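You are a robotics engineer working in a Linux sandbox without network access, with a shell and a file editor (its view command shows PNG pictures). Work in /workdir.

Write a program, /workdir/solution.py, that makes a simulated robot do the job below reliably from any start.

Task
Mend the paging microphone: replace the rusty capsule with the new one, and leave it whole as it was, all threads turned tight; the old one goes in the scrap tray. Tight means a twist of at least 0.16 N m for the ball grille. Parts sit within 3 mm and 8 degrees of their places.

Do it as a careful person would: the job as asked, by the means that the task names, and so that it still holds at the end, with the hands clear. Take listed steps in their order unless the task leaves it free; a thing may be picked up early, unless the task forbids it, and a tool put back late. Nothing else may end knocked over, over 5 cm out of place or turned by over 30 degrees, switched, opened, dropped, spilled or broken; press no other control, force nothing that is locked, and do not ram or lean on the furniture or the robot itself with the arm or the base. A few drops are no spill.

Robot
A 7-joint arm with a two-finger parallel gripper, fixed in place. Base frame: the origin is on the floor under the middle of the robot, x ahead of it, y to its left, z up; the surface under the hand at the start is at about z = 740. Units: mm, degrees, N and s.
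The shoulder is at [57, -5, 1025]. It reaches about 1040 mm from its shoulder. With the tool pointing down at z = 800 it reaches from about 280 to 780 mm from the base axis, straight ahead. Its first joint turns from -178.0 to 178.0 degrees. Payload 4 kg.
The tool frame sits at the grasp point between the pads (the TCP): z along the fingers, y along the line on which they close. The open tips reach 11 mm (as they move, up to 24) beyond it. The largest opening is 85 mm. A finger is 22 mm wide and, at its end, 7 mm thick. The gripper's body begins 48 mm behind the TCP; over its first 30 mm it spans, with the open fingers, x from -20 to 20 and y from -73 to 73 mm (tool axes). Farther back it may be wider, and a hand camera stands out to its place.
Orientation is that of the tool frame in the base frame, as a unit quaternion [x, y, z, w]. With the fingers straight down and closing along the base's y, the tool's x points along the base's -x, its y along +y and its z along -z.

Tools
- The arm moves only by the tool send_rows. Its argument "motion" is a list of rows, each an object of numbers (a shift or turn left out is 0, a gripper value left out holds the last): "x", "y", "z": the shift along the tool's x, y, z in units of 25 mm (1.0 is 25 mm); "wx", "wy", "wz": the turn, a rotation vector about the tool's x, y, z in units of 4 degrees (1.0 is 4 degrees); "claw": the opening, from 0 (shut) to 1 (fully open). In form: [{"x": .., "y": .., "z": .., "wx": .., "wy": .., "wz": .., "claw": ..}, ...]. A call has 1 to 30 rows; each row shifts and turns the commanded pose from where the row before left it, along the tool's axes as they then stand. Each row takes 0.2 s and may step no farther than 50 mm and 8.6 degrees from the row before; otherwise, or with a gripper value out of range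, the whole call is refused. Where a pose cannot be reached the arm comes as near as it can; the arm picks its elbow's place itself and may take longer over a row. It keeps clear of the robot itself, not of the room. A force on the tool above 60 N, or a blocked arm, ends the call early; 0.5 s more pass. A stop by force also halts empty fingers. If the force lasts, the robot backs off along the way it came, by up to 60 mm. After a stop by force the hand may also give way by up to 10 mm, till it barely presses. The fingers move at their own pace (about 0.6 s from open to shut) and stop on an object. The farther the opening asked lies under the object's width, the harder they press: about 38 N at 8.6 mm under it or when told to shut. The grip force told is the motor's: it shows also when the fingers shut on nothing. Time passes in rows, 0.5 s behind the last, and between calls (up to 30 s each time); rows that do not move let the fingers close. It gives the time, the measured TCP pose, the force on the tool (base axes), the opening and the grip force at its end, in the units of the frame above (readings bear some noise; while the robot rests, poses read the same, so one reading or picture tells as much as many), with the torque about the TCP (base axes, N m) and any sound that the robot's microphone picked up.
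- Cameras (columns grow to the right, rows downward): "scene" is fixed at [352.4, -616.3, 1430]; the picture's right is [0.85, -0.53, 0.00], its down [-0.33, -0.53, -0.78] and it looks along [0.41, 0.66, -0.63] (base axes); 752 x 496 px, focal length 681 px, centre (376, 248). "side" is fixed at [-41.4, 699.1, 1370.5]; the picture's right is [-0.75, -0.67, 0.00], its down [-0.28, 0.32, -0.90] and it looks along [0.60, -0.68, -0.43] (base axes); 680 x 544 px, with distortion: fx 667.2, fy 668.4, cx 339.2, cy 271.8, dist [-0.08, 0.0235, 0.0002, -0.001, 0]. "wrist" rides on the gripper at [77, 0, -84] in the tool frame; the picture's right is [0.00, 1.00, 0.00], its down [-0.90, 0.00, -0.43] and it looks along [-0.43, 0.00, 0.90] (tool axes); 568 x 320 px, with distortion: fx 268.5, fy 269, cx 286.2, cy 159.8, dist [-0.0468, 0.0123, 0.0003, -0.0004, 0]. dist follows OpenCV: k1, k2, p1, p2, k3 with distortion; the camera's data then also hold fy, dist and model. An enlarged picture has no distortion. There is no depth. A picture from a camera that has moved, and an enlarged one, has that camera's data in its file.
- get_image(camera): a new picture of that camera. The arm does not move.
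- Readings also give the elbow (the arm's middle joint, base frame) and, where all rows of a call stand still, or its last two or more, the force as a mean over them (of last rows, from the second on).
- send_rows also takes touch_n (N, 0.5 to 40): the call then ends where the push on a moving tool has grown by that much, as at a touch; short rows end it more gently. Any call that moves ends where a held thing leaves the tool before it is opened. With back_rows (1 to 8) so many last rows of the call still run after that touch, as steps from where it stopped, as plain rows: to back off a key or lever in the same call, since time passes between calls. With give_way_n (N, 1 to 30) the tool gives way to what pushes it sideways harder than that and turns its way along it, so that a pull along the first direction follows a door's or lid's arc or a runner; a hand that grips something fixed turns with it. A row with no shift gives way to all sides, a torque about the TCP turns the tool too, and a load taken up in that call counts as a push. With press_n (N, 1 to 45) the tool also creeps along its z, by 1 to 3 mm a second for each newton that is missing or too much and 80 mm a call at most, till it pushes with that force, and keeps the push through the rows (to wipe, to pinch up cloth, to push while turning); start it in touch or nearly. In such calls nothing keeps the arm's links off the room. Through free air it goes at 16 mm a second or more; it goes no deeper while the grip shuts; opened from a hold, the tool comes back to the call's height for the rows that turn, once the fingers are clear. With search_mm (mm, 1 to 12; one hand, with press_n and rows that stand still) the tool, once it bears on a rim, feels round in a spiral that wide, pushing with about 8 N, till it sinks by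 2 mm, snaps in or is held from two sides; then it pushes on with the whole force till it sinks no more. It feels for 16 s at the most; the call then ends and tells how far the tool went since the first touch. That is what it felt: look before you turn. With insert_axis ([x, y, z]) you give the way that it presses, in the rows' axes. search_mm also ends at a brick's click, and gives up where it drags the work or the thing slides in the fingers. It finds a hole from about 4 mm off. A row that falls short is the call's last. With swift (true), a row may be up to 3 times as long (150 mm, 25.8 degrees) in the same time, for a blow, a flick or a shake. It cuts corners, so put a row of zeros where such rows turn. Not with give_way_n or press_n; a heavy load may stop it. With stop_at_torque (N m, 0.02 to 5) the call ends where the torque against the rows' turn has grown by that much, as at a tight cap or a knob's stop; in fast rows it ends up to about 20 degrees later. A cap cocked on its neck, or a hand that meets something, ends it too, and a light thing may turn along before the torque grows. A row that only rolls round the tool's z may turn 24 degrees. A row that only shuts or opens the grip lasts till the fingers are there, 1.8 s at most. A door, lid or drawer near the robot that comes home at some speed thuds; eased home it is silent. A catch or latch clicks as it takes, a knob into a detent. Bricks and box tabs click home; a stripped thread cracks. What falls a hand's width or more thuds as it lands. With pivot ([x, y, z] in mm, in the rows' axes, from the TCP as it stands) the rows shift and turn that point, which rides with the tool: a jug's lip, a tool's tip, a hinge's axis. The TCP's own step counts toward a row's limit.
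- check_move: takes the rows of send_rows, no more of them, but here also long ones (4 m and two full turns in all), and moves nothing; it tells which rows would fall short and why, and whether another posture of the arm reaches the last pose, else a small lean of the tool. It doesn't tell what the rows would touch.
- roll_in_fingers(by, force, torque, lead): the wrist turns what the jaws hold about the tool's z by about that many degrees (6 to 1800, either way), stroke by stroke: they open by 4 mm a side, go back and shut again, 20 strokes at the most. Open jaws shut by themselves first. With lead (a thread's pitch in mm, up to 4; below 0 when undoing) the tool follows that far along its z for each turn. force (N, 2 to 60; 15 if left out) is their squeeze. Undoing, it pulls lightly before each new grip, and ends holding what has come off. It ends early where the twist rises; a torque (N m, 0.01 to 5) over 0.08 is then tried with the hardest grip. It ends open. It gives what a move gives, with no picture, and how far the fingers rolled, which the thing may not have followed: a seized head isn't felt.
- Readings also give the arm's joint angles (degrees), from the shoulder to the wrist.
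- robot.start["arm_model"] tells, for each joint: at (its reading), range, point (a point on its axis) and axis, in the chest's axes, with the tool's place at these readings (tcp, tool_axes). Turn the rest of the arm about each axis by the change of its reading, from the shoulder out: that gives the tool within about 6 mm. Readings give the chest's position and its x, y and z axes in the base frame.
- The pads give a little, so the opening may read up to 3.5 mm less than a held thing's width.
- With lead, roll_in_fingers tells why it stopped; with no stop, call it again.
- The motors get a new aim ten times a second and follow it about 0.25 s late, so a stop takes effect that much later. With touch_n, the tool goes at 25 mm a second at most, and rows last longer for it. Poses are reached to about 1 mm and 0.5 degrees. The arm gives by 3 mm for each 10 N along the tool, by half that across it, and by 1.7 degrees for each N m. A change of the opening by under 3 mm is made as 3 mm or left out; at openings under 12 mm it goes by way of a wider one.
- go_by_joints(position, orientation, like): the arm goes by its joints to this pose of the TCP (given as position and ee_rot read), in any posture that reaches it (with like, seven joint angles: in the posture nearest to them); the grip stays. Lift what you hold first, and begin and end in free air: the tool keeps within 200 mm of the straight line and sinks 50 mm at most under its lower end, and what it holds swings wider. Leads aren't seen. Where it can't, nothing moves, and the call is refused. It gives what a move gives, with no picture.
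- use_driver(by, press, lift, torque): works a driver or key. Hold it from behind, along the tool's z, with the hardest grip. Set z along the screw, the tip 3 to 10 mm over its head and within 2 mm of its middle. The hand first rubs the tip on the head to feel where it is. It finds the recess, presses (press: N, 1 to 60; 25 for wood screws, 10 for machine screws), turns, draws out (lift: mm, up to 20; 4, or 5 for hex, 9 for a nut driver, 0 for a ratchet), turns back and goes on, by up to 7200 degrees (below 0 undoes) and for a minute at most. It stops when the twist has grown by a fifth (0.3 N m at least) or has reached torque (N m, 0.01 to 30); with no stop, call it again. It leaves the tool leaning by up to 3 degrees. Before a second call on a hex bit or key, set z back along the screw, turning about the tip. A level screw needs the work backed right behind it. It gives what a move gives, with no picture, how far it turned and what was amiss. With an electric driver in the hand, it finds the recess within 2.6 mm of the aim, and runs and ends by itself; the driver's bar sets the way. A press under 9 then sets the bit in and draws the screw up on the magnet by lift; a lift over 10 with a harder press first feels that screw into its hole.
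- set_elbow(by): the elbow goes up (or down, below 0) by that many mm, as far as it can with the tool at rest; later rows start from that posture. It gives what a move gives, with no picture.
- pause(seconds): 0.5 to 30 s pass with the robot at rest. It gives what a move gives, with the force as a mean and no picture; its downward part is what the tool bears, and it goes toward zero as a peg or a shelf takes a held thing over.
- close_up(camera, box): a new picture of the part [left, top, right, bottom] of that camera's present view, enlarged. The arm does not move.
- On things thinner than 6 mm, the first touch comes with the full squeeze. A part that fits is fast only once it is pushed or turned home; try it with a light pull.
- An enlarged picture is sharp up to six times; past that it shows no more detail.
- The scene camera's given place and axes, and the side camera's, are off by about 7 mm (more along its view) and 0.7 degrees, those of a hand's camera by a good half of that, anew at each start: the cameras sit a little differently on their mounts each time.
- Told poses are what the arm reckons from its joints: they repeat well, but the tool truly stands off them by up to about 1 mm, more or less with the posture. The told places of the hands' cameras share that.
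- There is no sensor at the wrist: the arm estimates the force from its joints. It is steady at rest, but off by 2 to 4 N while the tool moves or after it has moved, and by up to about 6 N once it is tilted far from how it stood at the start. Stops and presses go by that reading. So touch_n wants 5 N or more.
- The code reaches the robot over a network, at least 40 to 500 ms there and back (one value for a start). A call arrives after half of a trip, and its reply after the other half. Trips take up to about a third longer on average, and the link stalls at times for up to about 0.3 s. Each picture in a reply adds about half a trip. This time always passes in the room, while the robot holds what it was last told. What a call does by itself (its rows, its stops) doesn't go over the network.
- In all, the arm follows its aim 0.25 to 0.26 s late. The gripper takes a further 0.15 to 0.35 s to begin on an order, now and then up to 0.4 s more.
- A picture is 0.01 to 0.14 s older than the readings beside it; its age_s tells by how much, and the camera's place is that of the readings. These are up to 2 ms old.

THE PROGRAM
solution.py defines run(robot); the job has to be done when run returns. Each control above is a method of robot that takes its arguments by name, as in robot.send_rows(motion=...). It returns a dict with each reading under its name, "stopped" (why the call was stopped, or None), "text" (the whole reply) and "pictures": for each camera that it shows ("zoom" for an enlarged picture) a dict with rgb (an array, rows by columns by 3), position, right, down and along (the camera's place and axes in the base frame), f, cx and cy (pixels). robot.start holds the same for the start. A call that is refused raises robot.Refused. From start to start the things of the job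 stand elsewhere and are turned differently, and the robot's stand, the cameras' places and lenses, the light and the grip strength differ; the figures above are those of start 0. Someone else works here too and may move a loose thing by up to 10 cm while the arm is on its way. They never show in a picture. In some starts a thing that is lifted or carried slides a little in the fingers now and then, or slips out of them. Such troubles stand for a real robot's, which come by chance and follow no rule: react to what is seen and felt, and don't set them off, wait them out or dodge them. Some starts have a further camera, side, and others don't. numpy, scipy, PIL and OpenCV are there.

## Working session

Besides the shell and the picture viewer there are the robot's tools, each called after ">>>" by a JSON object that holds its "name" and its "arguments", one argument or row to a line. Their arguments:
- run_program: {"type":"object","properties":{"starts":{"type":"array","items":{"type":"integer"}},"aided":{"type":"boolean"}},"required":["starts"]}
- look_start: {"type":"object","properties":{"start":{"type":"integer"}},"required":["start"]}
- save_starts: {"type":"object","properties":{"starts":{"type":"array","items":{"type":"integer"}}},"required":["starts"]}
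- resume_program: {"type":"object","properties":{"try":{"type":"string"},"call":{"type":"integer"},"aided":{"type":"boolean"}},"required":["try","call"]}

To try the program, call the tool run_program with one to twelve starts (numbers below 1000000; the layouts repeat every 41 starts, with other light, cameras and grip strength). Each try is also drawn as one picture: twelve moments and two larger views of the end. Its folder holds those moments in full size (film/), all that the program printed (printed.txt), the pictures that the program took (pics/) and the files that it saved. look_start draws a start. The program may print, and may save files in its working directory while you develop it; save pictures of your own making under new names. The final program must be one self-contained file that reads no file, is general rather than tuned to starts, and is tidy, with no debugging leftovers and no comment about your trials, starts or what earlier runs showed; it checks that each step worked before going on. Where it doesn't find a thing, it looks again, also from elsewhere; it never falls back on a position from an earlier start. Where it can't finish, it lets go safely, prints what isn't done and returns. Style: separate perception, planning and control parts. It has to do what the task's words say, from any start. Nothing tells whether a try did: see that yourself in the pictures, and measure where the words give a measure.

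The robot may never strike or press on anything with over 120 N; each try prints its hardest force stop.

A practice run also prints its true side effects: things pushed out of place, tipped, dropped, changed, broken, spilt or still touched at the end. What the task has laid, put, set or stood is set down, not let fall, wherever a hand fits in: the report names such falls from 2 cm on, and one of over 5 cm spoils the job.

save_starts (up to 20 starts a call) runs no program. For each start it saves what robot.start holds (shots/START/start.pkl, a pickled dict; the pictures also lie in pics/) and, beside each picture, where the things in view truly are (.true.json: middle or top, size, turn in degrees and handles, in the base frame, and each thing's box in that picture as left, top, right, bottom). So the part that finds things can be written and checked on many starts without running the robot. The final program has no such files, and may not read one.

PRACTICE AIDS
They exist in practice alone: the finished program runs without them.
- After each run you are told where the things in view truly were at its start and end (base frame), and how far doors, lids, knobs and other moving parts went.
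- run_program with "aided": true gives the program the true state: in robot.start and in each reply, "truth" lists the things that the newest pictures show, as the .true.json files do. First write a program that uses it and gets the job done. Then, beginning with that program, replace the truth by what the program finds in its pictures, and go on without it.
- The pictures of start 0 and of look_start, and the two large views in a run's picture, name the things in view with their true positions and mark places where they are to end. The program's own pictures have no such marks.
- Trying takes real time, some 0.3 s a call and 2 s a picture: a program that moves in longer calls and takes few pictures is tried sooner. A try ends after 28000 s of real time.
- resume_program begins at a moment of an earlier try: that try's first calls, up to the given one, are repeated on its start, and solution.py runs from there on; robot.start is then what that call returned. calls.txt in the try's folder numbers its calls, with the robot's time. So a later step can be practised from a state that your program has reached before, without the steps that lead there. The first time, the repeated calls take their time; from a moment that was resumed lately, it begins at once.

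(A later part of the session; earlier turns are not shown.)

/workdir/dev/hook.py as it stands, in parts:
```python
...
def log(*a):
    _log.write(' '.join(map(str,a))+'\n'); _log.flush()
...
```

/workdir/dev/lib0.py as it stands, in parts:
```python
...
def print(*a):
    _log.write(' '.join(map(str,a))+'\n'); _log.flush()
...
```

>>> {"name": "run_program", "arguments": {
  "starts": [103,104,105,106,107,108,109,110,111,112],
  "aided": true
}}

```text
start 103: the program crashed; ended at 478 s after 268 calls; force stops 0; side effects: none; picture: runs/024_start103/film.png
truly, at the start (base frame, mm): new capsule middle [631.0, -422.0, 759.0], turned 89.0 degrees; ball grille middle [635.0, -220.0, 863.0], turned -90.0 degrees; scrap tray top [640.0, -50.0, 753.0], turned -90.0 degrees
truly, at the end (base frame, mm): foam liner middle [485.0, -331.0, 754.0], turned -127.0 degrees; new capsule middle [635.0, -221.0, 856.0], turned 139.0 degrees; ball grille middle [444.0, -92.0, 764.0], turned -49.0 degrees; rusty capsule middle [640.0, -50.0, 768.0], turned -71.0 degrees; scrap tray top [640.0, -50.0, 753.0], turned -90.0 degrees; paging microphone middle [635.0, -220.0, 797.0], turned -90.0 degrees; microphone board middle [680.0, -220.0, 744.0], turned -90.0 degrees; capsule holder middle [640.0, -370.0, 754.0], turned -90.0 degrees; scrap tray middle [640.0, -50.0, 760.0], turned -90.0 degrees; microphone leaflet middle [972.0, -250.0, 873.0], turned -90.0 degrees
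Mishap: sabotage
Mishap: sabotage
Mishap: sabotage
Mishap: the new capsule did not go into its socket
Mishap: the new capsule has been moved
Traceback (most recent call last):
  File "solution.py", line 1803, in run
    try: _run(ROBOT)
         ~~~~^^^^^^^
  File "solution.py", line 1761, in run
    repair.work()
    ~~~~~~~~~~~^^
  File "solution.py", line 1479, in work
    if self.advance():
       ~~~~~~~~~~~~^^
  File "solution.py", line 1496, in advance
    step()
    ~~~~^^
  File "solution.py", line 1816, in w
    try: r=fn(self,*a,**k)
           ~~^^^^^^^^^^^^^
  File "solution.py", line 1680, in press_capsule
    self.carrier.lower(frame, beyond=3)
    ~~~~~~~~~~~~~~~~~~^^^^^^^^^^^^^^^^^
  File "solution.py", line 1873, in _lower
    g=self.grip; key='tip_'+g.part.name.split()[0]
                            ^^^^^^
AttributeError: 'NoneType' object has no attribute 'part'

start 104: the program crashed; ended at 407 s after 247 calls; force stops 0; side effects: paging dead was dropped, not set down; picture: runs/024_start104/film.png
truly, at the start (base frame, mm): new capsule middle [590.0, -320.0, 769.0], turned -90.0 degrees; ball grille middle [585.0, -170.0, 863.0], turned -90.0 degrees; scrap tray top [590.0, 0.0, 753.0], turned -90.0 degrees; paging microphone middle [585.0, -170.0, 797.0], turned -90.0 degrees; capsule holder middle [590.0, -320.0, 754.0], turned -90.0 degrees; microphone board middle [630.0, -170.0, 744.0], turned -90.0 degrees; scrap tray middle [590.0, 0.0, 760.0], turned -90.0 degrees; microphone leaflet middle [885.0, -194.0, 873.0], turned -89.0 degrees
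truly, at the end (base frame, mm): foam liner middle [442.0, -159.0, 753.0], turned -149.0 degrees; new capsule middle [585.0, -170.0, 856.0], turned -70.0 degrees; ball grille middle [366.0, -84.0, 764.0], turned -3.0 degrees; rusty capsule middle [602.0, 3.0, 768.0], turned -92.0 degrees; scrap tray top [595.0, 0.0, 753.0], turned -90.0 degrees; paging microphone middle [585.0, -170.0, 797.0], turned -90.0 degrees; microphone board middle [630.0, -170.0, 744.0], turned -90.0 degrees; capsule holder middle [590.0, -320.0, 754.0], turned -90.0 degrees; scrap tray middle [595.0, 0.0, 760.0], turned -90.0 degrees; microphone leaflet middle [885.0, -194.0, 873.0], turned -89.0 degrees
Mishap: sabotage
Mishap: sabotage
Mishap: sabotage
Mishap: there is no room to set the rusty capsule down
Traceback (most recent call last):
  File "solution.py", line 1803, in run
    try: _run(ROBOT)
         ~~~~^^^^^^^
  File "solution.py", line 1761, in run
    repair.work()
    ~~~~~~~~~~~^^
  File "solution.py", line 1479, in work
    if self.advance():
       ~~~~~~~~~~~~^^
  File "solution.py", line 1496, in advance
    step()
    ~~~~^^
  File "solution.py", line 1816, in w
    try: r=fn(self,*a,**k)
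           ~~^^^^^^^^^^^^^
  File "solution.py", line 1680, in press_capsule
    self.carrier.lower(frame, beyond=3)
    ~~~~~~~~~~~~~~~~~~^^^^^^^^^^^^^^^^^
  File "solution.py", line 1873, in _lower
    g=self.grip; key='tip_'+g.part.name.split()[0]
                            ^^^^^^
AttributeError: 'NoneType' object has no attribute 'part'

start 105: the program crashed; ended at 384 s after 203 calls; force stops 0; side effects: none; picture: runs/024_start105/film.png
truly, at the start (base frame, mm): new capsule middle [540.0, -220.0, 769.0], turned -90.0 degrees; ball grille middle [535.0, -70.0, 863.0], turned -90.0 degrees; scrap tray top [540.0, 100.0, 753.0], turned -90.0 degrees; capsule holder middle [540.0, -220.0, 754.0], turned -90.0 degrees; paging microphone middle [535.0, -70.0, 797.0], turned -90.0 degrees; microphone board middle [580.0, -70.0, 744.0], turned -90.0 degrees
truly, at the end (base frame, mm): foam liner middle [410.0, -194.0, 754.0], turned -122.0 degrees; new capsule middle [535.0, -70.0, 856.0], turned -80.0 degrees; ball grille middle [468.0, 56.0, 773.0], turned -22.0 degrees; rusty capsule middle [544.0, 99.0, 763.0], turned -149.0 degrees; scrap tray top [542.0, 99.0, 753.0], turned -89.0 degrees; paging microphone middle [535.0, -70.0, 797.0], turned -90.0 degrees; microphone board middle [580.0, -70.0, 744.0], turned -90.0 degrees; capsule holder middle [540.0, -220.0, 754.0], turned -90.0 degrees; scrap tray middle [542.0, 99.0, 760.0], turned -89.0 degrees; microphone leaflet middle [856.0, -82.0, 873.0], turned -89.0 degrees
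Mishap: sabotage
Mishap: sabotage
Mishap: sabotage
Traceback (most recent call last):
  File "solution.py", line 1803, in run
    try: _run(ROBOT)
         ~~~~^^^^^^^
  File "solution.py", line 1761, in run
    repair.work()
    ~~~~~~~~~~~^^
  File "solution.py", line 1479, in work
    if self.advance():
       ~~~~~~~~~~~~^^
  File "solution.py", line 1496, in advance
    step()
    ~~~~^^
  File "solution.py", line 1816, in w
    try: r=fn(self,*a,**k)
           ~~^^^^^^^^^^^^^
  File "solution.py", line 1680, in press_capsule
    self.carrier.lower(frame, beyond=3)
    ~~~~~~~~~~~~~~~~~~^^^^^^^^^^^^^^^^^
  File "solution.py", line 1873, in _lower
    g=self.grip; key='tip_'+g.part.name.split()[0]
                            ^^^^^^
AttributeError: 'NoneType' object has no attribute 'part'

start 106: the program crashed; ended at 450 s after 277 calls; force stops 0; side effects: none; picture: runs/024_start106/film.png
truly, at the start (base frame, mm): new capsule middle [598.0, -452.0, 759.0], turned -79.0 degrees; ball grille middle [585.0, -270.0, 863.0], turned -90.0 degrees; scrap tray top [590.0, -100.0, 753.0], turned -90.0 degrees; paging microphone middle [585.0, -270.0, 797.0], turned -90.0 degrees; capsule holder middle [590.0, -420.0, 754.0], turned -90.0 degrees; microphone board middle [630.0, -270.0, 744.0], turned -90.0 degrees; scrap tray middle [590.0, -100.0, 760.0], turned -90.0 degrees
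truly, at the end (base frame, mm): foam liner middle [440.0, -381.0, 754.0], turned -111.0 degrees; new capsule middle [585.0, -270.0, 856.0], turned -97.0 degrees; ball grille middle [403.0, -122.0, 764.0], turned -84.0 degrees; rusty capsule middle [586.0, -101.0, 763.0], turned -170.0 degrees; scrap tray top [590.0, -99.0, 753.0], turned -90.0 degrees; paging microphone middle [585.0, -270.0, 797.0], turned -90.0 degrees; microphone board middle [630.0, -270.0, 744.0], turned -90.0 degrees; capsule holder middle [590.0, -420.0, 754.0], turned -90.0 degrees; scrap tray middle [590.0, -99.0, 760.0], turned -90.0 degrees; microphone leaflet middle [871.0, -272.0, 873.0], turned -89.0 degrees
Mishap: sabotage
Mishap: sabotage
Mishap: sabotage
Mishap: stopped in row 5: the held thing left the tool; the commanded pose is now the measured one
Traceback (most recent call last):
  File "solution.py", line 1803, in run
    try: _run(ROBOT)
         ~~~~^^^^^^^
  File "solution.py", line 1761, in run
    repair.work()
    ~~~~~~~~~~~^^
  File "solution.py", line 1479, in work
    if self.advance():
       ~~~~~~~~~~~~^^
  File "solution.py", line 1496, in advance
    step()
    ~~~~^^
  File "solution.py", line 1816, in w
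    try: r=fn(self,*a,**k)
           ~~^^^^^^^^^^^^^
  File "solution.py", line 1680, in press_capsule
    self.carrier.lower(frame, beyond=3)
    ~~~~~~~~~~~~~~~~~~^^^^^^^^^^^^^^^^^
  File "solution.py", line 1873, in _lower
    g=self.grip; key='tip_'+g.part.name.split()[0]
                            ^^^^^^
AttributeError: 'NoneType' object has no attribute 'part'

start 107: the program crashed; ended at 316 s after 202 calls; force stops 0; side effects: none; picture: runs/024_start107/film.png
truly, at the start (base frame, mm): new capsule middle [650.0, -358.0, 759.0], turned -116.0 degrees; ball grille middle [635.0, -170.0, 863.0], turned -90.0 degrees; scrap tray top [640.0, 0.0, 753.0], turned -90.0 degrees; paging microphone middle [635.0, -170.0, 797.0], turned -90.0 degrees; scrap tray middle [640.0, 0.0, 760.0], turned -90.0 degrees; microphone board middle [680.0, -170.0, 744.0], turned -90.0 degrees; capsule holder middle [640.0, -319.0, 754.0], turned -90.0 degrees
truly, at the end (base frame, mm): foam liner middle [487.0, -277.0, 754.0], turned -124.0 degrees; new capsule middle [635.0, -170.0, 856.0], turned -156.0 degrees; ball grille middle [540.0, -38.0, 764.0], turned 42.0 degrees; rusty capsule middle [640.0, 1.0, 768.0], turned -79.0 degrees; scrap tray top [640.0, 0.0, 753.0], turned -90.0 degrees; paging microphone middle [635.0, -170.0, 797.0], turned -90.0 degrees; microphone board middle [680.0, -170.0, 744.0], turned -90.0 degrees; capsule holder middle [640.0, -319.0, 754.0], turned -90.0 degrees; scrap tray middle [640.0, 0.0, 760.0], turned -90.0 degrees; microphone leaflet middle [952.0, -203.0, 873.0], turned -86.0 degrees
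Mishap: sabotage
Mishap: sabotage
Mishap: sabotage
Traceback (most recent call last):
  File "solution.py", line 1803, in run
    try: _run(ROBOT)
         ~~~~^^^^^^^
  File "solution.py", line 1761, in run
    repair.work()
    ~~~~~~~~~~~^^
  File "solution.py", line 1479, in work
    if self.advance():
       ~~~~~~~~~~~~^^
  File "solution.py", line 1496, in advance
    step()
    ~~~~^^
  File "solution.py", line 1816, in w
    try: r=fn(self,*a,**k)
           ~~^^^^^^^^^^^^^
  File "solution.py", line 1680, in press_capsule
    self.carrier.lower(frame, beyond=3)
    ~~~~~~~~~~~~~~~~~~^^^^^^^^^^^^^^^^^
  File "solution.py", line 1873, in _lower
    g=self.grip; key='tip_'+g.part.name.split()[0]
                            ^^^^^^
AttributeError: 'NoneType' object has no attribute 'part'

start 108: the program crashed; ended at 407 s after 218 calls; force stops 0; side effects: paging grille on the floor; paging dead was dropped, not set down; picture: runs/024_start108/film.png
truly, at the start (base frame, mm): new capsule middle [495.0, -123.0, 752.0], turned 167.0 degrees; ball grille middle [585.0, -120.0, 863.0], turned -90.0 degrees; scrap tray top [590.0, 50.0, 753.0], turned -90.0 degrees; capsule holder middle [590.0, -270.0, 754.0], turned -90.0 degrees; paging microphone middle [585.0, -120.0, 797.0], turned -90.0 degrees
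truly, at the end (base frame, mm): foam liner middle [438.0, -233.0, 754.0], turned -118.0 degrees; new capsule middle [585.0, -120.0, 856.0], turned 70.0 degrees; ball grille middle [260.0, -44.0, 24.0], turned -16.0 degrees; rusty capsule middle [589.0, 50.0, 763.0], turned 165.0 degrees; scrap tray top [590.0, 50.0, 753.0], turned -90.0 degrees; paging microphone middle [585.0, -120.0, 797.0], turned -90.0 degrees; microphone board middle [630.0, -120.0, 744.0], turned -90.0 degrees; capsule holder middle [590.0, -270.0, 754.0], turned -90.0 degrees; scrap tray middle [590.0, 50.0, 760.0], turned -90.0 degrees; microphone leaflet middle [868.0, -144.0, 873.0], turned -89.0 degrees
Mishap: sabotage
Mishap: sabotage
Mishap: sabotage
Traceback (most recent call last):
  File "solution.py", line 1803, in run
    try: _run(ROBOT)
         ~~~~^^^^^^^
  File "solution.py", line 1761, in run
    repair.work()
    ~~~~~~~~~~~^^
  File "solution.py", line 1479, in work
    if self.advance():
       ~~~~~~~~~~~~^^
  File "solution.py", line 1496, in advance
    step()
    ~~~~^^
  File "solution.py", line 1816, in w
    try: r=fn(self,*a,**k)
           ~~^^^^^^^^^^^^^
  File "solution.py", line 1680, in press_capsule
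    self.carrier.lower(frame, beyond=3)
    ~~~~~~~~~~~~~~~~~~^^^^^^^^^^^^^^^^^
  File "solution.py", line 1873, in _lower
    g=self.grip; key='tip_'+g.part.name.split()[0]
                            ^^^^^^
AttributeError: 'NoneType' object has no attribute 'part'

start 109: the program crashed; ended at 336 s after 204 calls; force stops 0; side effects: none; picture: runs/024_start109/film.png
truly, at the start (base frame, mm): new capsule middle [682.0, -318.0, 759.0], turned 33.0 degrees; ball grille middle [685.0, -120.0, 863.0], turned -90.0 degrees; scrap tray top [690.0, 50.0, 753.0], turned -90.0 degrees; paging microphone middle [685.0, -120.0, 797.0], turned -90.0 degrees; capsule holder middle [690.0, -270.0, 754.0], turned -90.0 degrees; microphone board middle [730.0, -120.0, 744.0], turned -90.0 degrees; scrap tray middle [690.0, 50.0, 760.0], turned -90.0 degrees
truly, at the end (base frame, mm): foam liner middle [536.0, -236.0, 754.0], turned -119.0 degrees; new capsule middle [685.0, -120.0, 856.0], turned 103.0 degrees; ball grille middle [582.0, -7.0, 764.0], turned 76.0 degrees; rusty capsule middle [690.0, 47.0, 763.0], turned 164.0 degrees; scrap tray top [691.0, 50.0, 753.0], turned -89.0 degrees; paging microphone middle [685.0, -120.0, 797.0], turned -90.0 degrees; microphone board middle [730.0, -120.0, 744.0], turned -90.0 degrees; capsule holder middle [690.0, -270.0, 754.0], turned -90.0 degrees; scrap tray middle [691.0, 50.0, 760.0], turned -89.0 degrees; microphone leaflet middle [1009.0, -115.0, 873.0], turned -93.0 degrees
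Mishap: sabotage
Mishap: sabotage
Mishap: sabotage
Traceback (most recent call last):
  File "solution.py", line 1803, in run
    try: _run(ROBOT)
         ~~~~^^^^^^^
  File "solution.py", line 1761, in run
    repair.work()
    ~~~~~~~~~~~^^
  File "solution.py", line 1479, in work
    if self.advance():
       ~~~~~~~~~~~~^^
  File "solution.py", line 1496, in advance
    step()
    ~~~~^^
  File "solution.py", line 1816, in w
    try: r=fn(self,*a,**k)
           ~~^^^^^^^^^^^^^
  File "solution.py", line 1680, in press_capsule
    self.carrier.lower(frame, beyond=3)
    ~~~~~~~~~~~~~~~~~~^^^^^^^^^^^^^^^^^
  File "solution.py", line 1873, in _lower
    g=self.grip; key='tip_'+g.part.name.split()[0]
                            ^^^^^^
AttributeError: 'NoneType' object has no attribute 'part'

start 110: the program crashed; ended at 370 s after 216 calls; force stops 0; side effects: none; picture: runs/024_start110/film.png
truly, at the start (base frame, mm): new capsule middle [744.0, -294.0, 759.0], turned -81.0 degrees; ball grille middle [685.0, -70.0, 863.0], turned -90.0 degrees; scrap tray top [690.0, 100.0, 753.0], turned -90.0 degrees; paging microphone middle [685.0, -70.0, 797.0], turned -90.0 degrees; scrap tray middle [690.0, 100.0, 760.0], turned -90.0 degrees
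truly, at the end (base frame, mm): foam liner middle [538.0, -182.0, 753.0], turned -117.0 degrees; new capsule middle [685.0, -70.0, 856.0], turned -119.0 degrees; ball grille middle [578.0, 44.0, 764.0], turned -63.0 degrees; rusty capsule middle [691.0, 101.0, 768.0], turned -38.0 degrees; scrap tray top [690.0, 100.0, 753.0], turned -90.0 degrees; paging microphone middle [685.0, -70.0, 797.0], turned -90.0 degrees; microphone board middle [730.0, -70.0, 744.0], turned -90.0 degrees; capsule holder middle [690.0, -220.0, 754.0], turned -90.0 degrees; scrap tray middle [690.0, 100.0, 760.0], turned -90.0 degrees; microphone leaflet middle [984.0, -78.0, 873.0], turned -94.0 degrees
Mishap: sabotage
Mishap: sabotage
Mishap: sabotage
Mishap: the rusty capsule has been moved
Traceback (most recent call last):
  File "solution.py", line 1803, in run
    try: _run(ROBOT)
         ~~~~^^^^^^^
  File "solution.py", line 1761, in run
    repair.work()
    ~~~~~~~~~~~^^
  File "solution.py", line 1479, in work
    if self.advance():
       ~~~~~~~~~~~~^^
  File "solution.py", line 1496, in advance
    step()
    ~~~~^^
  File "solution.py", line 1816, in w
    try: r=fn(self,*a,**k)
           ~~^^^^^^^^^^^^^
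  File "solution.py", line 1680, in press_capsule
    self.carrier.lower(frame, beyond=3)
    ~~~~~~~~~~~~~~~~~~^^^^^^^^^^^^^^^^^
  File "solution.py", line 1873, in _lower
    g=self.grip; key='tip_'+g.part.name.split()[0]
                            ^^^^^^
AttributeError: 'NoneType' object has no attribute 'part'

start 111: the program crashed; ended at 375 s after 224 calls; force stops 0; side effects: none; picture: runs/024_start111/film.png
truly, at the start (base frame, mm): new capsule middle [698.0, -218.0, 759.0], turned -92.0 degrees; ball grille middle [685.0, -120.0, 863.0], turned -90.0 degrees; scrap tray top [690.0, 50.0, 753.0], turned -90.0 degrees; paging microphone middle [685.0, -120.0, 797.0], turned -90.0 degrees; scrap tray middle [690.0, 50.0, 760.0], turned -90.0 degrees
truly, at the end (base frame, mm): foam liner middle [541.0, -234.0, 754.0], turned -106.0 degrees; new capsule middle [685.0, -120.0, 856.0], turned -131.0 degrees; ball grille middle [490.0, -19.0, 764.0], turned 41.0 degrees; rusty capsule middle [690.0, 50.0, 768.0], turned -58.0 degrees; scrap tray top [690.0, 50.0, 753.0], turned -90.0 degrees; paging microphone middle [685.0, -120.0, 797.0], turned -90.0 degrees; microphone board middle [730.0, -120.0, 744.0], turned -90.0 degrees; capsule holder middle [690.0, -270.0, 754.0], turned -90.0 degrees; scrap tray middle [690.0, 50.0, 760.0], turned -90.0 degrees; microphone leaflet middle [990.0, -101.0, 873.0], turned -97.0 degrees
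Mishap: sabotage
Mishap: sabotage
Mishap: sabotage
Traceback (most recent call last):
  File "solution.py", line 1803, in run
    try: _run(ROBOT)
         ~~~~^^^^^^^
  File "solution.py", line 1761, in run
    repair.work()
    ~~~~~~~~~~~^^
  File "solution.py", line 1479, in work
    if self.advance():
       ~~~~~~~~~~~~^^
  File "solution.py", line 1496, in advance
    step()
    ~~~~^^
  File "solution.py", line 1816, in w
    try: r=fn(self,*a,**k)
           ~~^^^^^^^^^^^^^
  File "solution.py", line 1680, in press_capsule
    self.carrier.lower(frame, beyond=3)
    ~~~~~~~~~~~~~~~~~~^^^^^^^^^^^^^^^^^
  File "solution.py", line 1873, in _lower
    g=self.grip; key='tip_'+g.part.name.split()[0]
                            ^^^^^^
AttributeError: 'NoneType' object has no attribute 'part'

start 112: the program ran to its end; ended at 1302 s after 784 calls; force stops 0; side effects: none; picture: runs/024_start112/film.png
truly, at the start (base frame, mm): new capsule middle [536.0, -260.0, 759.0], turned -87.0 degrees; ball grille middle [535.0, -170.0, 863.0], turned -90.0 degrees; scrap tray top [540.0, 0.0, 753.0], turned -90.0 degrees; paging microphone middle [535.0, -170.0, 797.0], turned -90.0 degrees; capsule holder middle [540.0, -320.0, 754.0], turned -90.0 degrees; microphone board middle [580.0, -170.0, 744.0], turned -90.0 degrees; scrap tray middle [540.0, 0.0, 760.0], turned -90.0 degrees
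truly, at the end (base frame, mm): foam liner middle [407.0, -291.0, 754.0], turned -127.0 degrees; new capsule middle [400.0, 13.0, 750.0], turned -158.0 degrees; ball grille middle [411.0, -49.0, 764.0], turned -178.0 degrees; rusty capsule middle [540.0, -1.0, 768.0], turned -62.0 degrees; scrap tray top [540.0, 0.0, 753.0], turned -90.0 degrees; scrap tray middle [540.0, 0.0, 760.0], turned -90.0 degrees; paging microphone middle [535.0, -170.0, 797.0], turned -90.0 degrees; microphone board middle [580.0, -170.0, 744.0], turned -90.0 degrees; capsule holder middle [540.0, -320.0, 754.0], turned -90.0 degrees
Mishap: sabotage
Mishap: sabotage
Mishap: sabotage
Mishap: the new capsule has been moved
CUT OFF
```

```bash
cd /workdir && sed -i "s/g=self.grip; key='tip_'+g.part.name.split()\[0\]/g=self.grip; key=g and 'tip_'+g.part.name.split()[0]/" dev/hook3.py; dev/lg.sh 024 | grep -v "examine.*None" | cut -c1-260 | head -90
```

```text
== 024_start103 >off 
   !! TIPPED ball grille [-136.6 121.9 55.4] -> (array([-191.3, 128.3, 15. ]), 142) >off 
   !! TIPPED foam liner [-137.7 -117.9 41.8] -> (array([-150.3, -110.5, 5. ]), 90) >off 
   !! DROPPED rusty capsule [ -1.1 0.1 156.2] -> (array([ -0.4, 1. , 107. ]), 0) >off >capsule (sl110 le20 tw-42 ro0.00 op34) >capsule (sl60 le29 tw72 ro0.00 op34) 
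   # inhand new capsule [ 4. -0. 23.3] [-0.87 0. -0.5 ] slide [ 0.6 -0.7 4.1] tilt 0 9 low8.4 
   !! MISHAP in fit_capsule the new capsule did not go into its socket 
   # inhand new capsule [ 4. -0. 23.3] [-0.87 0. -0.5 ] slide [ 0.8 -0.8 3.4] tilt 90 86 >capsule (sl60 le30 tw72 ro0.00 op34) 
   !! MISHAP in look_again the new capsule has been moved >capsule 
== 024_start104 >off 
   !! TIPPED ball grille [-136.7 122.8 49.8] -> (array([-218.6, 85.8, 15. ]), 142) >off 
   !! TIPPED foam liner [-138. -117.1 39.4] -> (array([-127.4, -127.1, 5. ]), 90) >off 
   !! DROPPED rusty capsule [-23.6 171.6 163.8] -> (array([ 15.5, 172.8, 19. ]), 180) >off >scrap 
   # examine rusty capsule [ 508.9 -263.8 759. ] -> [ 461. -294.2 753.9] tilt90 h140 err[-140. -297.2 -14.1] ttilt180 (sl90E le0 tw31 ro0.00 op48) 
   # again rusty capsule [ 461.5 -294.6 753.9] tilt90 h140 err[-139.5 -297.6 -14.1] ttilt180 d [ 0.5 -0.4 0. ] 
   # inhand rusty capsule [-0.9 0. 14.8] [-0.82 -0.57 0. ] slide [ 3.6 -5.8 29.2] tilt 90 180 low34.3 
   !! MISHAP in scrap there is no room to set the rusty capsule down 
   # inhand rusty capsule [-0.9 0. 14.8] [-0.82 -0.57 0. ] slide [ -64.5 -220. 13.6] tilt 90 180 low3.8 >capsule >press | mic  585. -170.  797. -90.0
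== 024_start105 >off 
   !! TIPPED ball grille [-137.4 121.5 45.2] -> (array([-66., 126., 24.]), 142) >off 
   !! TIPPED foam liner [-137.2 -118.4 43.3] -> (array([-125.3, -123.8, 5. ]), 90) >off 
   !! DROPPED rusty capsule [-13.6 166. 147. ] -> (array([ 29.6, 137.4, 19. ]), 180) >off >scrap (sl130 le50 tw131 ro0.00 op25) >capsule >press | mic 535. -70. 797. -90.0
== 024_start106 >off 
   !! TIPPED ball grille [-137.1 121.9 42. ] -> (array([-181.7, 149.4, 15. ]), 142) >off 
   !! TIPPED foam liner [-137.2 -118.2 44.2] -> (array([-144.4, -109.7, 5. ]), 0) >off 
   !! DROPPED rusty capsule [-22. 67.7 197.1] -> (array([-149.2, 215.6, 1. ]), 90) >off >scrap # traycheck False None 
   !! MISHAP in fit_capsule stopped in row 5: the held thing left the tool; the commanded pose is now the measured one >capsule (sl90E le10 tw-36 ro0.01 op45) >capsule (sl75 le14 tw-71 ro0.00 op34) >press | mic  585. -270.  797. -90.0
== 024_start107 >off 
   !! TIPPED ball grille [-137.7 121.1 45. ] -> (array([-94.5, 131. , 15. ]), 142) >off 
   !! TIPPED foam liner [-136.1 -119. 31. ] -> (array([-146.8, -108.2, 5. ]), 90) >off 
   !! DROPPED rusty capsule [ -0.8 0.1 146.1] -> (array([ 0.7, -1.2, 107. ]), 0) >off >capsule (sl75 le15 tw5 ro0.00 op34) >capsule (sl60 le30 tw73 ro0.00 op34) >press | mic  635. -170.  797. -90.0
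== 024_start108 >off 
   !! TIPPED ball grille [-137.8 120.1 41.5] -> (array([-324.6, 74.6, -724. ]), 129) >off 
   !! TIPPED foam liner [-136.6 -119.8 43.2] -> (array([-146.4, -113.2, 5. ]), 90) >off 
   !! DROPPED rusty capsule [-34.4 166.6 190.2] -> (array([117.5, 150.6, 15. ]), 180) >off >scrap # traycheck False [702. 31. 764.] 
== 024_start109 >off 
   !! TIPPED ball grille [-137.6 119.9 52. ] -> (array([-61., 123., 25.]), 152) >off 
   !! TIPPED foam liner [-137.8 -119.8 29.2] -> (array([-149.3, -114.6, 5. ]), 90) >off 
   !! DROPPED rusty capsule [-52.7 141.1 237.3] -> (array([-107.8, 166. , 1. ]), 90) >off >scrap # traycheck False [577. 45. 750.] 
   # inhand rusty capsule [-12.4 -0. 17.3] [ 1. 0. -0.] slide [ 2. -0. 0.3] tilt 90 94 >capsule (sl50 le40 tw36 ro0.00 op34) >press | mic  685. -120.  797. -90.0
== 024_start110 >off 
   !! TIPPED ball grille [-137.2 121. 41.9] -> (array([-106.7, 112.7, 15. ]), 142) >off 
   !! TIPPED foam liner [-136.7 -119.3 29.6] -> (array([-146.7, -113.5, 4. ]), 90) >off 
   !! DROPPED rusty capsule [ -0.5 0.9 136.4] -> (array([ 0.3, -1.5, 107. ]), 0) 
   # inhand rusty capsule [ 0. 0. 20.] [-0. -0. -1.] slide [0.2 0.2 9. ] tilt 0 3 low9.2 >scrap # traycheck False [548. -69. 755.] 
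   !! MISHAP in look_again the rusty capsule has been moved >scrap # traycheck False None 
== 024_start111 >off 
   !! TIPPED ball grille [-136.5 122. 46. ] -> (array([-196.2, 100. , 15. ]), 180) >off 
   !! TIPPED foam liner [-138.4 -118. 44.2] -> (array([-145.5, -115. , 5. ]), 0) >off 
   !! DROPPED rusty capsule [ -0.8 0.2 136.2] -> (array([ -1.4, -1.1, 107. ]), 0) 
   # inhand rusty capsule [ 0. 0. 20.] [-0. -0. -1.] slide [-0.4 1.6 10. ] tilt 0 1 low9.5 >scrap # traycheck False [ 549. -118. 755.] >capsule (sl90 le0 tw-75 ro0.00 op34) >capsule (sl60 le30 tw71 ro0.00 op34) 
   # inhand new capsule [ 4.2 0. 23.5] [-0.87 0. -0.5 ] slide [0.3 0.5 1.1] tilt 0 4 low5.5 >press | mic  685. -120.  797. -90.0
== 024_start112 >off 
   !! TIPPED ball grille [-135.7 123.2 54.9] -> (array([-124.3, 120.7, 15. ]), 0) >off 
   !! TIPPED foam liner [-139.3 -116.2 30.4] -> (array([-128.7, -120.7, 5. ]), 90) >off 
   !! DROPPED rusty capsule [ -0.2 -0.6 136.1] -> (array([ -0.2, -0.3, 107. ]), 0) 
   # inhand rusty capsule [ 0. 0. 20.] [-0. -0. -1.] slide [-0.6 0.3 8. ] tilt 0 1 low8.8 >scrap # traycheck False [ 397. -167. 755.] >capsule (sl110 le20 tw-64 ro0.00 op34) 
   !! MISHAP in look_again the new capsule has been moved >capsule 
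```

```bash
cd /workdir && grep -v "pic \|check_move\|# mic\|# neck" runs/024_start112/log.txt | sed 's/ q \[[^]]*\]//' | awk '/STEP fit_capsule/{c++} c>=1' | grep "^#\|^!\|ST \|heard" | cut -c1-170 | head -50
```

```text
## STEP fit_capsule [] ['pop'] t 300.9
# examine new capsule [ 535.  -259.3  759. ] -> [ 537.8 -260.3  759. ] tilt90 h87 err[ 0.8 -0.3  0. ] ttilt90
# plan 12 sl110 le20 tw-64 ro0.00 op34 c5.5 strain0.01
!! MISHAP in look_again the new capsule has been moved
## STEP fit_capsule [] ['pop'] t 334.5
# examine new capsule [ 537.8 -260.3  759. ] -> None
# examine new capsule [ 631.9 -249.3  759. ] -> [ 632.1 -247.6  759. ] tilt90 h152 err[1.1 0.4 0. ] ttilt90
# plan 12 sl75 le15 tw-5 ro0.00 op34 c2.9 strain0.19
# again new capsule [ 632.1 -247.6  759. ] tilt90 h152 err[1.1 0.4 0. ] ttilt90 d [-0.1  0.   0. ]
# inhand new capsule [ 5.7  0.  19.6] [-0.97  0.   -0.26] slide [ 0.9 -0.6 -0.3] tilt 90 90
  [217] n13 {'touch_n': 6} t 384.1 p [396.2, 22.5, 767.0] tw-71 le15 F [-1.5, 1.8, 1.7] Tz -0.11 w 19.5 41.9 ST 13: touch; the commanded pose now lies on
# lower -0.5
## STEP fit_capsule [] ['pop'] t 397.6
# examine new capsule [400.4  13.5 750. ] -> [400.5  12.4 750. ] tilt90 h111 err[ 0.5 -0.6  0. ] ttilt90
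# plan 12 sl75 le18 tw-71 ro0.17 op34 c4.1 strain0.45
# again new capsule [400.5  12.3 750. ] tilt90 h111 err[ 0.5 -0.7  0. ] ttilt90 d [-0.  -0.1  0. ]
# inhand new capsule [ 3.8  0.  22.8] [-0.97  0.   -0.26] slide [-0.1 -0.3  0.1] tilt 90 90
  [250] n13 {'touch_n': 6} t 435.9 p [386.1, 23.5, 770.4] tw-70 le18 F [0.2, 1.1, 0.7] Tz -0.05 w 19.9 41.6 ST 13: touch; the commanded pose now lies on
# lower -0.3
## STEP fit_capsule [] ['pop'] t 449.4
# examine new capsule [385.4  13.7 750. ] -> [384.8  12.6 750. ] tilt90 h111 err[ 0.8 -0.4  0. ] ttilt90
# plan 12 sl75 le18 tw-72 ro0.17 op34 c4.3 strain0.68
# again new capsule [384.5  12.6 750. ] tilt90 h111 err[ 0.5 -0.4  0. ] ttilt90 d [-0.3  0.   0. ]
# inhand new capsule [ 4.9 -0.  23.2] [-0.97  0.   -0.26] slide [0.4 0.2 0.2] tilt 90 90
  [283] n13 {'touch_n': 6} t 486.7 p [384.8, 24.7, 770.4] tw-71 le18 F [0.3, -0.7, 1.1] Tz -0.22 w 19.9 42.0 ST 13: touch; the commanded pose now lies on
# lower -0.4
## STEP fit_capsule [] ['pop'] t 500.2
# examine new capsule [385.4  13.7 750. ] -> [387.5  13.7 750. ] tilt90 h110 err[ 0.5 -0.3  0. ] ttilt90
# plan 12 sl75 le18 tw-73 ro0.17 op34 c4.2 strain0.61
# again new capsule [387.3  13.7 750. ] tilt90 h111 err[ 0.3 -0.3  0. ] ttilt90 d [-0.3 -0.1  0. ]
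# inhand new capsule [ 4.4 -0.  23.7] [-0.97  0.   -0.26] slide [-0.2 -0.4 -0.4] tilt 90 90
  [316] n13 {'touch_n': 6} t 538.1 p [385.3, 24.8, 771.5] tw-71 le18 F [0.3, 1.4, 0.6] Tz -0.18 w 19.5 41.8 ST 13: touch; the commanded pose now lies on
# lower 0.1
## STEP fit_capsule [] ['pop'] t 551.6
# examine new capsule [385.4  13.7 750. ] -> [387.   14.5 750. ] tilt90 h112 err[ 0.  -0.5  0. ] ttilt90
# plan 12 sl75 le18 tw-71 ro0.17 op34 c4.3 strain0.66
# again new capsule [386.8  14.5 750. ] tilt90 h112 err[-0.2 -0.5  0. ] ttilt90 d [-0.2  0.   0. ]
# inhand new capsule [ 4.   0.  23.7] [-0.97  0.   -0.26] slide [ 0.5 -0.1  0.2] tilt 90 90
  [349] n13 {'touch_n': 6} t 589.0 p [385.6, 24.2, 771.3] tw-71 le18 F [-1.3, 1.8, 2.1] Tz -0.08 w 19.5 41.3 ST 13: touch; the commanded pose now lies on
# lower -0.2
## STEP fit_capsule [] ['pop'] t 602.7
# examine new capsule [385.4  13.7 750. ] -> [381.4  11.2 750. ] tilt90 h111 err[0.4 0.2 0. ] ttilt90
# plan 12 sl75 le18 tw-71 ro0.17 op34 c4.4 strain0.77
# again new capsule [381.3  11.2 750. ] tilt90 h111 err[0.3 0.2 0. ] ttilt90 d [-0.1  0.   0. ]
# inhand new capsule [ 5.   0.  23.2] [-0.97  0.   -0.26] slide [-0.1 -0.  -0.3] tilt 90 90
  [381] n13 {'touch_n': 6} t 643.4 p [387.9, -156.3, 770.9] tw-70 le18 F [-1.2, 0.8, 2.6] Tz -0.16 w 19.9 42.0 ST 13: touch; the commanded pose now lies on
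# lower 0.1
## STEP fit_capsule [] ['pop'] t 656.2
# examine new capsule [ 383.  -166.3  750. ] -> [ 384.9 -167.1  750. ] tilt89 h82 err[ 0.9 -0.1  0. ] ttilt90
# plan 12 sl75 le17 tw-71 ro0.17 op34 c3.8 strain0.23
```

```bash
cd /workdir && grep -v "pic " runs/024_start112/log.txt | awk '/STEP fit_capsule/{c++} c==3' | cut -c1-420 | sed -n 14,26p; grep -h "check_move" runs/0{19,21,24}*/log.txt | grep -c "fall short"; grep -l "fall short" runs/0{19,21,24}*/log.txt;  grep "# cal" runs/024_start112/log.txt
```

```text
  [240] n5  t 426.2 p [400.2, 23.1, 816.8] tw-71 le18 F [0.1, 0.9, -2.3] Tz -0.24 w 19.9 41.6 q [-25, 56, -71, 117, -115, -78, 33] 
  [241] check_move would fall short: row 8, 9, 10, 11 (row 8: joint 6, 7 at its end (1 is at the shoulder); short by 6.0 mm and 4.0 degrees; another posture of the arm reaches the last pose)
  [242] check_move would fall short: row 8, 9, 10, 11 (row 8: joint 6, 7 at its end (1 is at the shoulder); short by 6.0 mm and 4.0 degrees; another posture of the arm reaches the last pose)
  [243] check_move would fall short: row 6, 7, 8 (row 6: joint 6, 7 at its end (1 is at the shoulder); short by 9.0 mm and 4.0 degrees; another posture of the arm reaches the last pose)
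  [244] check_move would fall short: row 6, 7, 8 (row 6: joint 6, 7 at its end (1 is at the shoulder); short by 6.0 mm and 3.0 degrees; another posture of the arm reaches the last pose)
  [245] check_move every row is in reach
  [246] n2  t 429.4 p [400.3, 22.0, 842.9] tw-71 le18 F [0.7, 0.4, -0.8] Tz -0.29 w 19.9 41.9 q [-27, 53, -73, 116, -119, -79, 36] 
  [247] n1  t 430.4 p [385.5, 23.1, 842.8] tw-70 le18 F [1.9, 0.5, 0.3] Tz -0.27 w 19.9 41.9 q [-26, 53, -74, 118, -119, -80, 35] 
  [248] n2  t 431.7 p [384.6, 24.0, 801.9] tw-71 le18 F [0.9, 1.9, 2.6] Tz -0.11 w 19.9 42.1 q [-24, 58, -70, 120, -114, -76, 30] 
# inhand new capsule [ 3.8  0.  22.8] [-0.97  0.   -0.26] slide [-0.1 -0.3  0.1] tilt 90 90
  [250] n13 {'touch_n': 6} t 435.9 p [386.1, 23.5, 770.4] tw-70 le18 F [0.2, 1.1, 0.7] Tz -0.05 w 19.9 41.6 q [-22, 61, -66, 121, -109, -74, 28] ST 13: touch; the commanded pose now lies on
# lower -0.3
  [251] n1 claw31.9  t 437.4 p [385.9, 23.5, 770.3] tw-70 le18 F [0.11, 1.09, 0.82] Tz -0.02 w 32.4 0.1 q [-22, 61, -66, 121, -109, -74, 28] 
78
runs/021_start61/log.txt
runs/024_start105/log.txt
runs/024_start112/log.txt
# cal mount [ 3.95 -2.03 -5.01  0.16 -0.01 -0.06] mic [ 535.2 -169.4  749. ] board [ 583. -169.  749.] tray [542.7   1.8 771. ] holder [ 538.2 -319.6  760. ] cap [ 535.  -259.3  759. ]
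```

```bash
cd /workdir && grep -v "pic " runs/024_start112/log.txt | awk '/STEP fit_capsule/{c++} c==2' | sed -E 's/F \[[^]]*\] Tz [-0-9.]* //' | cut -c1-200 | sed -n 8,40p; python3 - <<'E'
import glob,re,numpy as np
for d in sorted(glob.glob('/workdir/runs/0[12][0-9]_*')):
    try: Q=np.array([[int(x) for x in m.split(',')] for m in re.findall(r' q \[([^]]*)\]',open(d+'/log.txt').read())])
    except Exception: continue
    if len(Q)>50 and (Q[:,5].min()<15 or np.abs(Q[:,2]).max()>75): print(d[-12:],Q.min(0),Q.max(0),Q[-1])
E
```

```text
  [194] n3  t 347.4 p [632.3, -249.0, 933.4] tw-55 le0 w 44.5 0.1 q [-45, 70, -88, 51, -107, -101, 94] 
  [195] n15  t 351.1 p [629.4, -246.7, 932.6] tw29 le0 w 44.5 0.2 q [-44, 79, -110, 53, -87, -113, 175]  out of reach, approached as far as the arm can: row 12 (row 12: joint 7 at its end (1 is at the
  [196] n4  t 352.1 p [628.0, -247.3, 931.7] tw29 le0 w 44.5 0.1 q [-44, 80, -113, 53, -84, -114, 175]  out of reach, approached as far as the arm can: row 1 (row 1: joint 7 at its end (1 is at the sh
# examine new capsule [ 631.9 -249.3  759. ] -> [ 632.1 -247.6  759. ] tilt90 h152 err[1.1 0.4 0. ] ttilt90
# plan 12 sl75 le15 tw-5 ro0.00 op34 c2.9 strain0.19
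  [198] check_move every row is in reach
  [199] n1 claw34.0  t 359.1 p [627.9, -247.4, 931.3] tw29 le0 w 34.3 0.0 q [-44, 80, -113, 53, -84, -114, 175] 
  [200] n1  t 360.1 p [628.1, -246.9, 932.9] tw29 le0 w 34.3 0.0 q [-44, 79, -112, 53, -86, -114, 175] 
  [201] n5  t 362.0 p [623.1, -243.4, 933.9] tw-5 le15 w 34.3 0.0 q [-55, 74, -102, 77, -91, -96, 128] 
  [202] n5  t 363.9 p [623.4, -242.8, 821.3] tw-5 le15 w 34.3 0.1 q [-56, 84, -96, 84, -84, -88, 123] 
# again new capsule [ 632.1 -247.6  759. ] tilt90 h152 err[1.1 0.4 0. ] ttilt90 d [-0.1  0.   0. ]
  [204] n9 {'touch_n': 8} t 367.1 p [623.4, -242.4, 776.0] tw-5 le15 w 34.3 0.2 q [-57, 88, -94, 86, -80, -86, 122] 
  [205] n1 claw0.0  t 368.7 p [623.1, -242.3, 776.6] tw-5 le15 w 19.5 41.7 q [-56, 88, -94, 86, -80, -86, 122] 
  [206] n5  t 370.6 p [623.5, -241.8, 821.8] tw-5 le15 w 19.5 42.1 q [-56, 84, -96, 84, -83, -89, 124] 
  [207] check_move would fall short: row 7, 8, 9, 10 (row 7: joint 6, 7 at its end (1 is at the shoulder); short by 19.0 mm and 21.0 degrees; another posture of the arm reaches the last pose)
  [208] check_move would fall short: row 7, 8, 9, 10 (row 7: joint 6, 7 at its end (1 is at the shoulder); short by 19.0 mm and 21.0 degrees; another posture of the arm reaches the last pose)
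  [209] check_move would fall short: row 6, 7, 8, 9 (row 6: joint 6, 7 at its end (1 is at the shoulder); short by 3.0 mm and 1.0 degrees; another posture of the arm reaches the last pose)
  [210] check_move would fall short: row 8, 9 (row 8: joint 6, 7 at its end (1 is at the shoulder); short by 31.0 mm and 0.0 degrees; another posture of the arm reaches the last pose)
  [211] check_move would fall short: row 5, 6, 7, 8 (row 5: joint 6, 7 at its end (1 is at the shoulder); short by 15.0 mm and 4.0 degrees; another posture of the arm reaches the last pose)
  [212] check_move every row is in reach
  [213] n3  t 374.4 p [623.9, -242.2, 895.7] tw-5 le14 w 19.5 42.2 q [-55, 78, -101, 80, -89, -94, 126] 
  [214] n14  t 378.2 p [395.5, 22.8, 896.4] tw-72 le15 w 19.5 41.8 q [-34, 61, -98, 122, -113, -95, 25] 
  [215] n4  t 380.0 p [395.1, 23.2, 800.0] tw-72 le15 w 19.5 41.0 q [-30, 70, -86, 128, -99, -90, 16] 
# inhand new capsule [ 5.7  0.  19.6] [-0.97  0.   -0.26] slide [ 0.9 -0.6 -0.3] tilt 90 90
  [217] n13 {'touch_n': 6} t 384.1 p [396.2, 22.5, 767.0] tw-71 le15 w 19.5 41.9 q [-29, 74, -82, 129, -94, -88, 14] ST 13: touch; the commanded pose now lies on
# lower -0.5
  [218] n1 claw31.5  t 385.6 p [396.2, 22.4, 767.0] tw-72 le15 w 31.2 0.0 q [-29, 74, -82, 129, -94, -88, 14] 
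  [219] n2  t 386.8 p [395.9, 22.9, 812.4] tw-72 le15 w 31.2 0.0 q [-31, 68, -88, 127, -101, -90, 17] 
  [220] n4  t 388.5 p [396.3, 21.8, 892.0] tw-72 le15 w 31.2 0.0 q [-34, 60, -97, 122, -112, -94, 25] 
  [221] n10  t 391.4 p [536.3, -171.7, 938.5] tw-55 le0 w 31.2 0.0 q [-55, 69, -98, 82, -110, -101, 76] 
# mic [ 535.2 -169.8  749. ] [ 535. -170.  797.] -90.0
  [224] n15  t 396.5 p [534.2, -168.2, 937.9] tw51 le0 w 31.2 0.0 q [-51, 81, -117, 83, -96, -117, 175]  out of reach, approached as far as the arm can: row 15 (row 15: joint 6, 7 at its end (1 is at 
  [225] n1  t 397.6 p [533.4, -167.6, 938.0] tw51 le0 w 31.2 0.1 q [-51, 81, -117, 83, -97, -117, 175]  out of reach, approached as far as the arm can: row 1 (row 1: joint 6, 7 at its end (1 is at the
s/013_start3 [ -53   10  -65    1  -45   14 -147] [ 33  73  54 103  57 110 142] [ 17  58  37  41 -31  82 -43]
s/013_start7 [ -61  -12  -83   20  -56   26 -142] [ 22  76  73 124  75 105 121] [-36  43 -45  75  30  74 -77]
/016_start42 [ -41   11  -78   63  -55   30 -141] [ 36  64  73 118  63  86 114] [ 24  17  46 100 -13  69  15]
/016_start53 [ -50    1  -76   37  -65   29 -154] [ 32  67  68 117  63  94 146] [-50  33 -58  87  28  76 -25]
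/016_start67 [ -62   12  -82   60  -66   28 -160] [ 42  70  68 118  66  91 149] [-62  31 -69  95  30  75 -29]
/019_start50 [ -56    5  -76   63  -74   34 -140] [ 32  68  75 115  60 105 111] [-42  49  36  63 -68 105 -55]
/019_start66 [ -54   12  -75   40  -82   29 -154] [ 66  68  83 117  64 103 153] [-54  34 -56  84  28  77 -24]
/019_start75 [ -66   13  -83   41  -77   29 -162] [ 29  69  73 115  68 104 146] [-66  34 -70  92  33  77 -31]
/019_start83 [ -58    9  -86   63  -76   26 -149] [ 44  69  80 118  69 106 144] [-58  33 -74  97  32  76 -33]
/021_start47 [ -66    8  -82   54  -50   26 -150] [ 23  68  66 118  67  93 144] [-66  34 -69  92  32  77 -30]
/021_start48 [ -63   10  -84   10  -57   31 -157] [ 47  74  75 119  68 111 156] [-63  34 -73  95  33  77 -33]
/021_start55 [ -63   12  -77   53  -67   27 -157] [ 28  65  72 118  63 104 143] [-63  30 -61  92  27  74 -26]
/021_start56 [ -42   16  -79   33  -62   35 -147] [ 36  85  70 108  66  95 150] [-42  29 -51  89  23  74 -21]
/021_start57 [ -33   23  -68   30  -91   36 -149] [ 47  74  76 103  59 104 146] [-33  32 -33  76  17  76 -13]
/021_start58 [ -66    6  -78   55  -61   20 -153] [ 28  62  74 127  61 100 151] [-66  20 -52 100  16  69 -17]
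/021_start60 [ -48   18  -73   46  -71   14 -146] [ 25  66  72 108  62  99 145] [-48  31 -53  86  25  75 -22]
/021_start91 [ -77    6  -86   66  -53   21 -149] [ 32  68  76 127  68  90 146] [-77  31 -77 100  31  75 -33]
/022_start62 [ -44    6  -68   54  -64   41 -129] [ 48  65  97 109  58  95 158] [ 18  44  77  78 -52  78  36]
/022_start63 [ -49  -58  -71   56  -85   -2 -139] [153  75 166 129  87 105 147] [137 -54 105  97  55  75  10]
/022_start64 [ -47  -22  -81   68  -74   33 -141] [ 87  78 137 130  63 100 157] [ 83  34 137 126 -35  72  55]
/022_start70 [ -32   12  -68   47  -51   13 -133] [ 45  70  71 106  60  93 146] [ 17  35  55  79 -28  80  24]
/022_start71 [ -78    4  -87   68  -56   20 -164] [ 41  69  78 126  68  92 153] [-78  31 -78 100  32  75 -33]
024_start103 [ -74    6  -72   43  -57  -64 -129] [ 15  64  69 145  53  97 124] [-19  48   6  57  -4  75   3]
024_start104 [ -87   13 -123   32 -175 -118 -141] [ 22  90  73 145  62  89 176] [ -49   72  -95   73 -106 -100  136]
024_start105 [ -75    3 -118   62 -147 -118 -137] [ 38  92  74 145  59  80 176] [ -47   69  -96   90 -111  -96  126]
024_start106 [ -75    4 -106   14  -83  -86 -124] [  2  82  72 145  58 118 121] [-33  45 -12  64   9  71  -6]
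024_start107 [ -58   19  -75   46  -64  -45 -141] [ 17  68  62 134  63 116 119] [-11  45  12  64  -9  72   6]
024_start108 [ -84    9 -116   56 -149 -117 -141] [ 30  89  71 145  62  90 176] [  1  39  24  79 -16  66  13]
024_start109 [ -58   19  -70   33  -56  -49 -133] [ 17  76  67 134  61 118 129] [-10  52   4  50  -3  78   2]
024_start110 [ -31    9  -66   30  -63  -44 -143] [ 22  78  70 135  57 118 127] [  4  52  27  54 -22  79  12]
024_start111 [ -62   21  -65   16  -55  -55 -135] [ 12  81  65 142  57 118 130] [-13  52  -5  50   4  78  -1]
024_start112 [ -82    6 -117   43 -173 -118 -139] [ 26  88  75 145  56  83 176] [ -48   58  -88  120 -118  -73   59]
```

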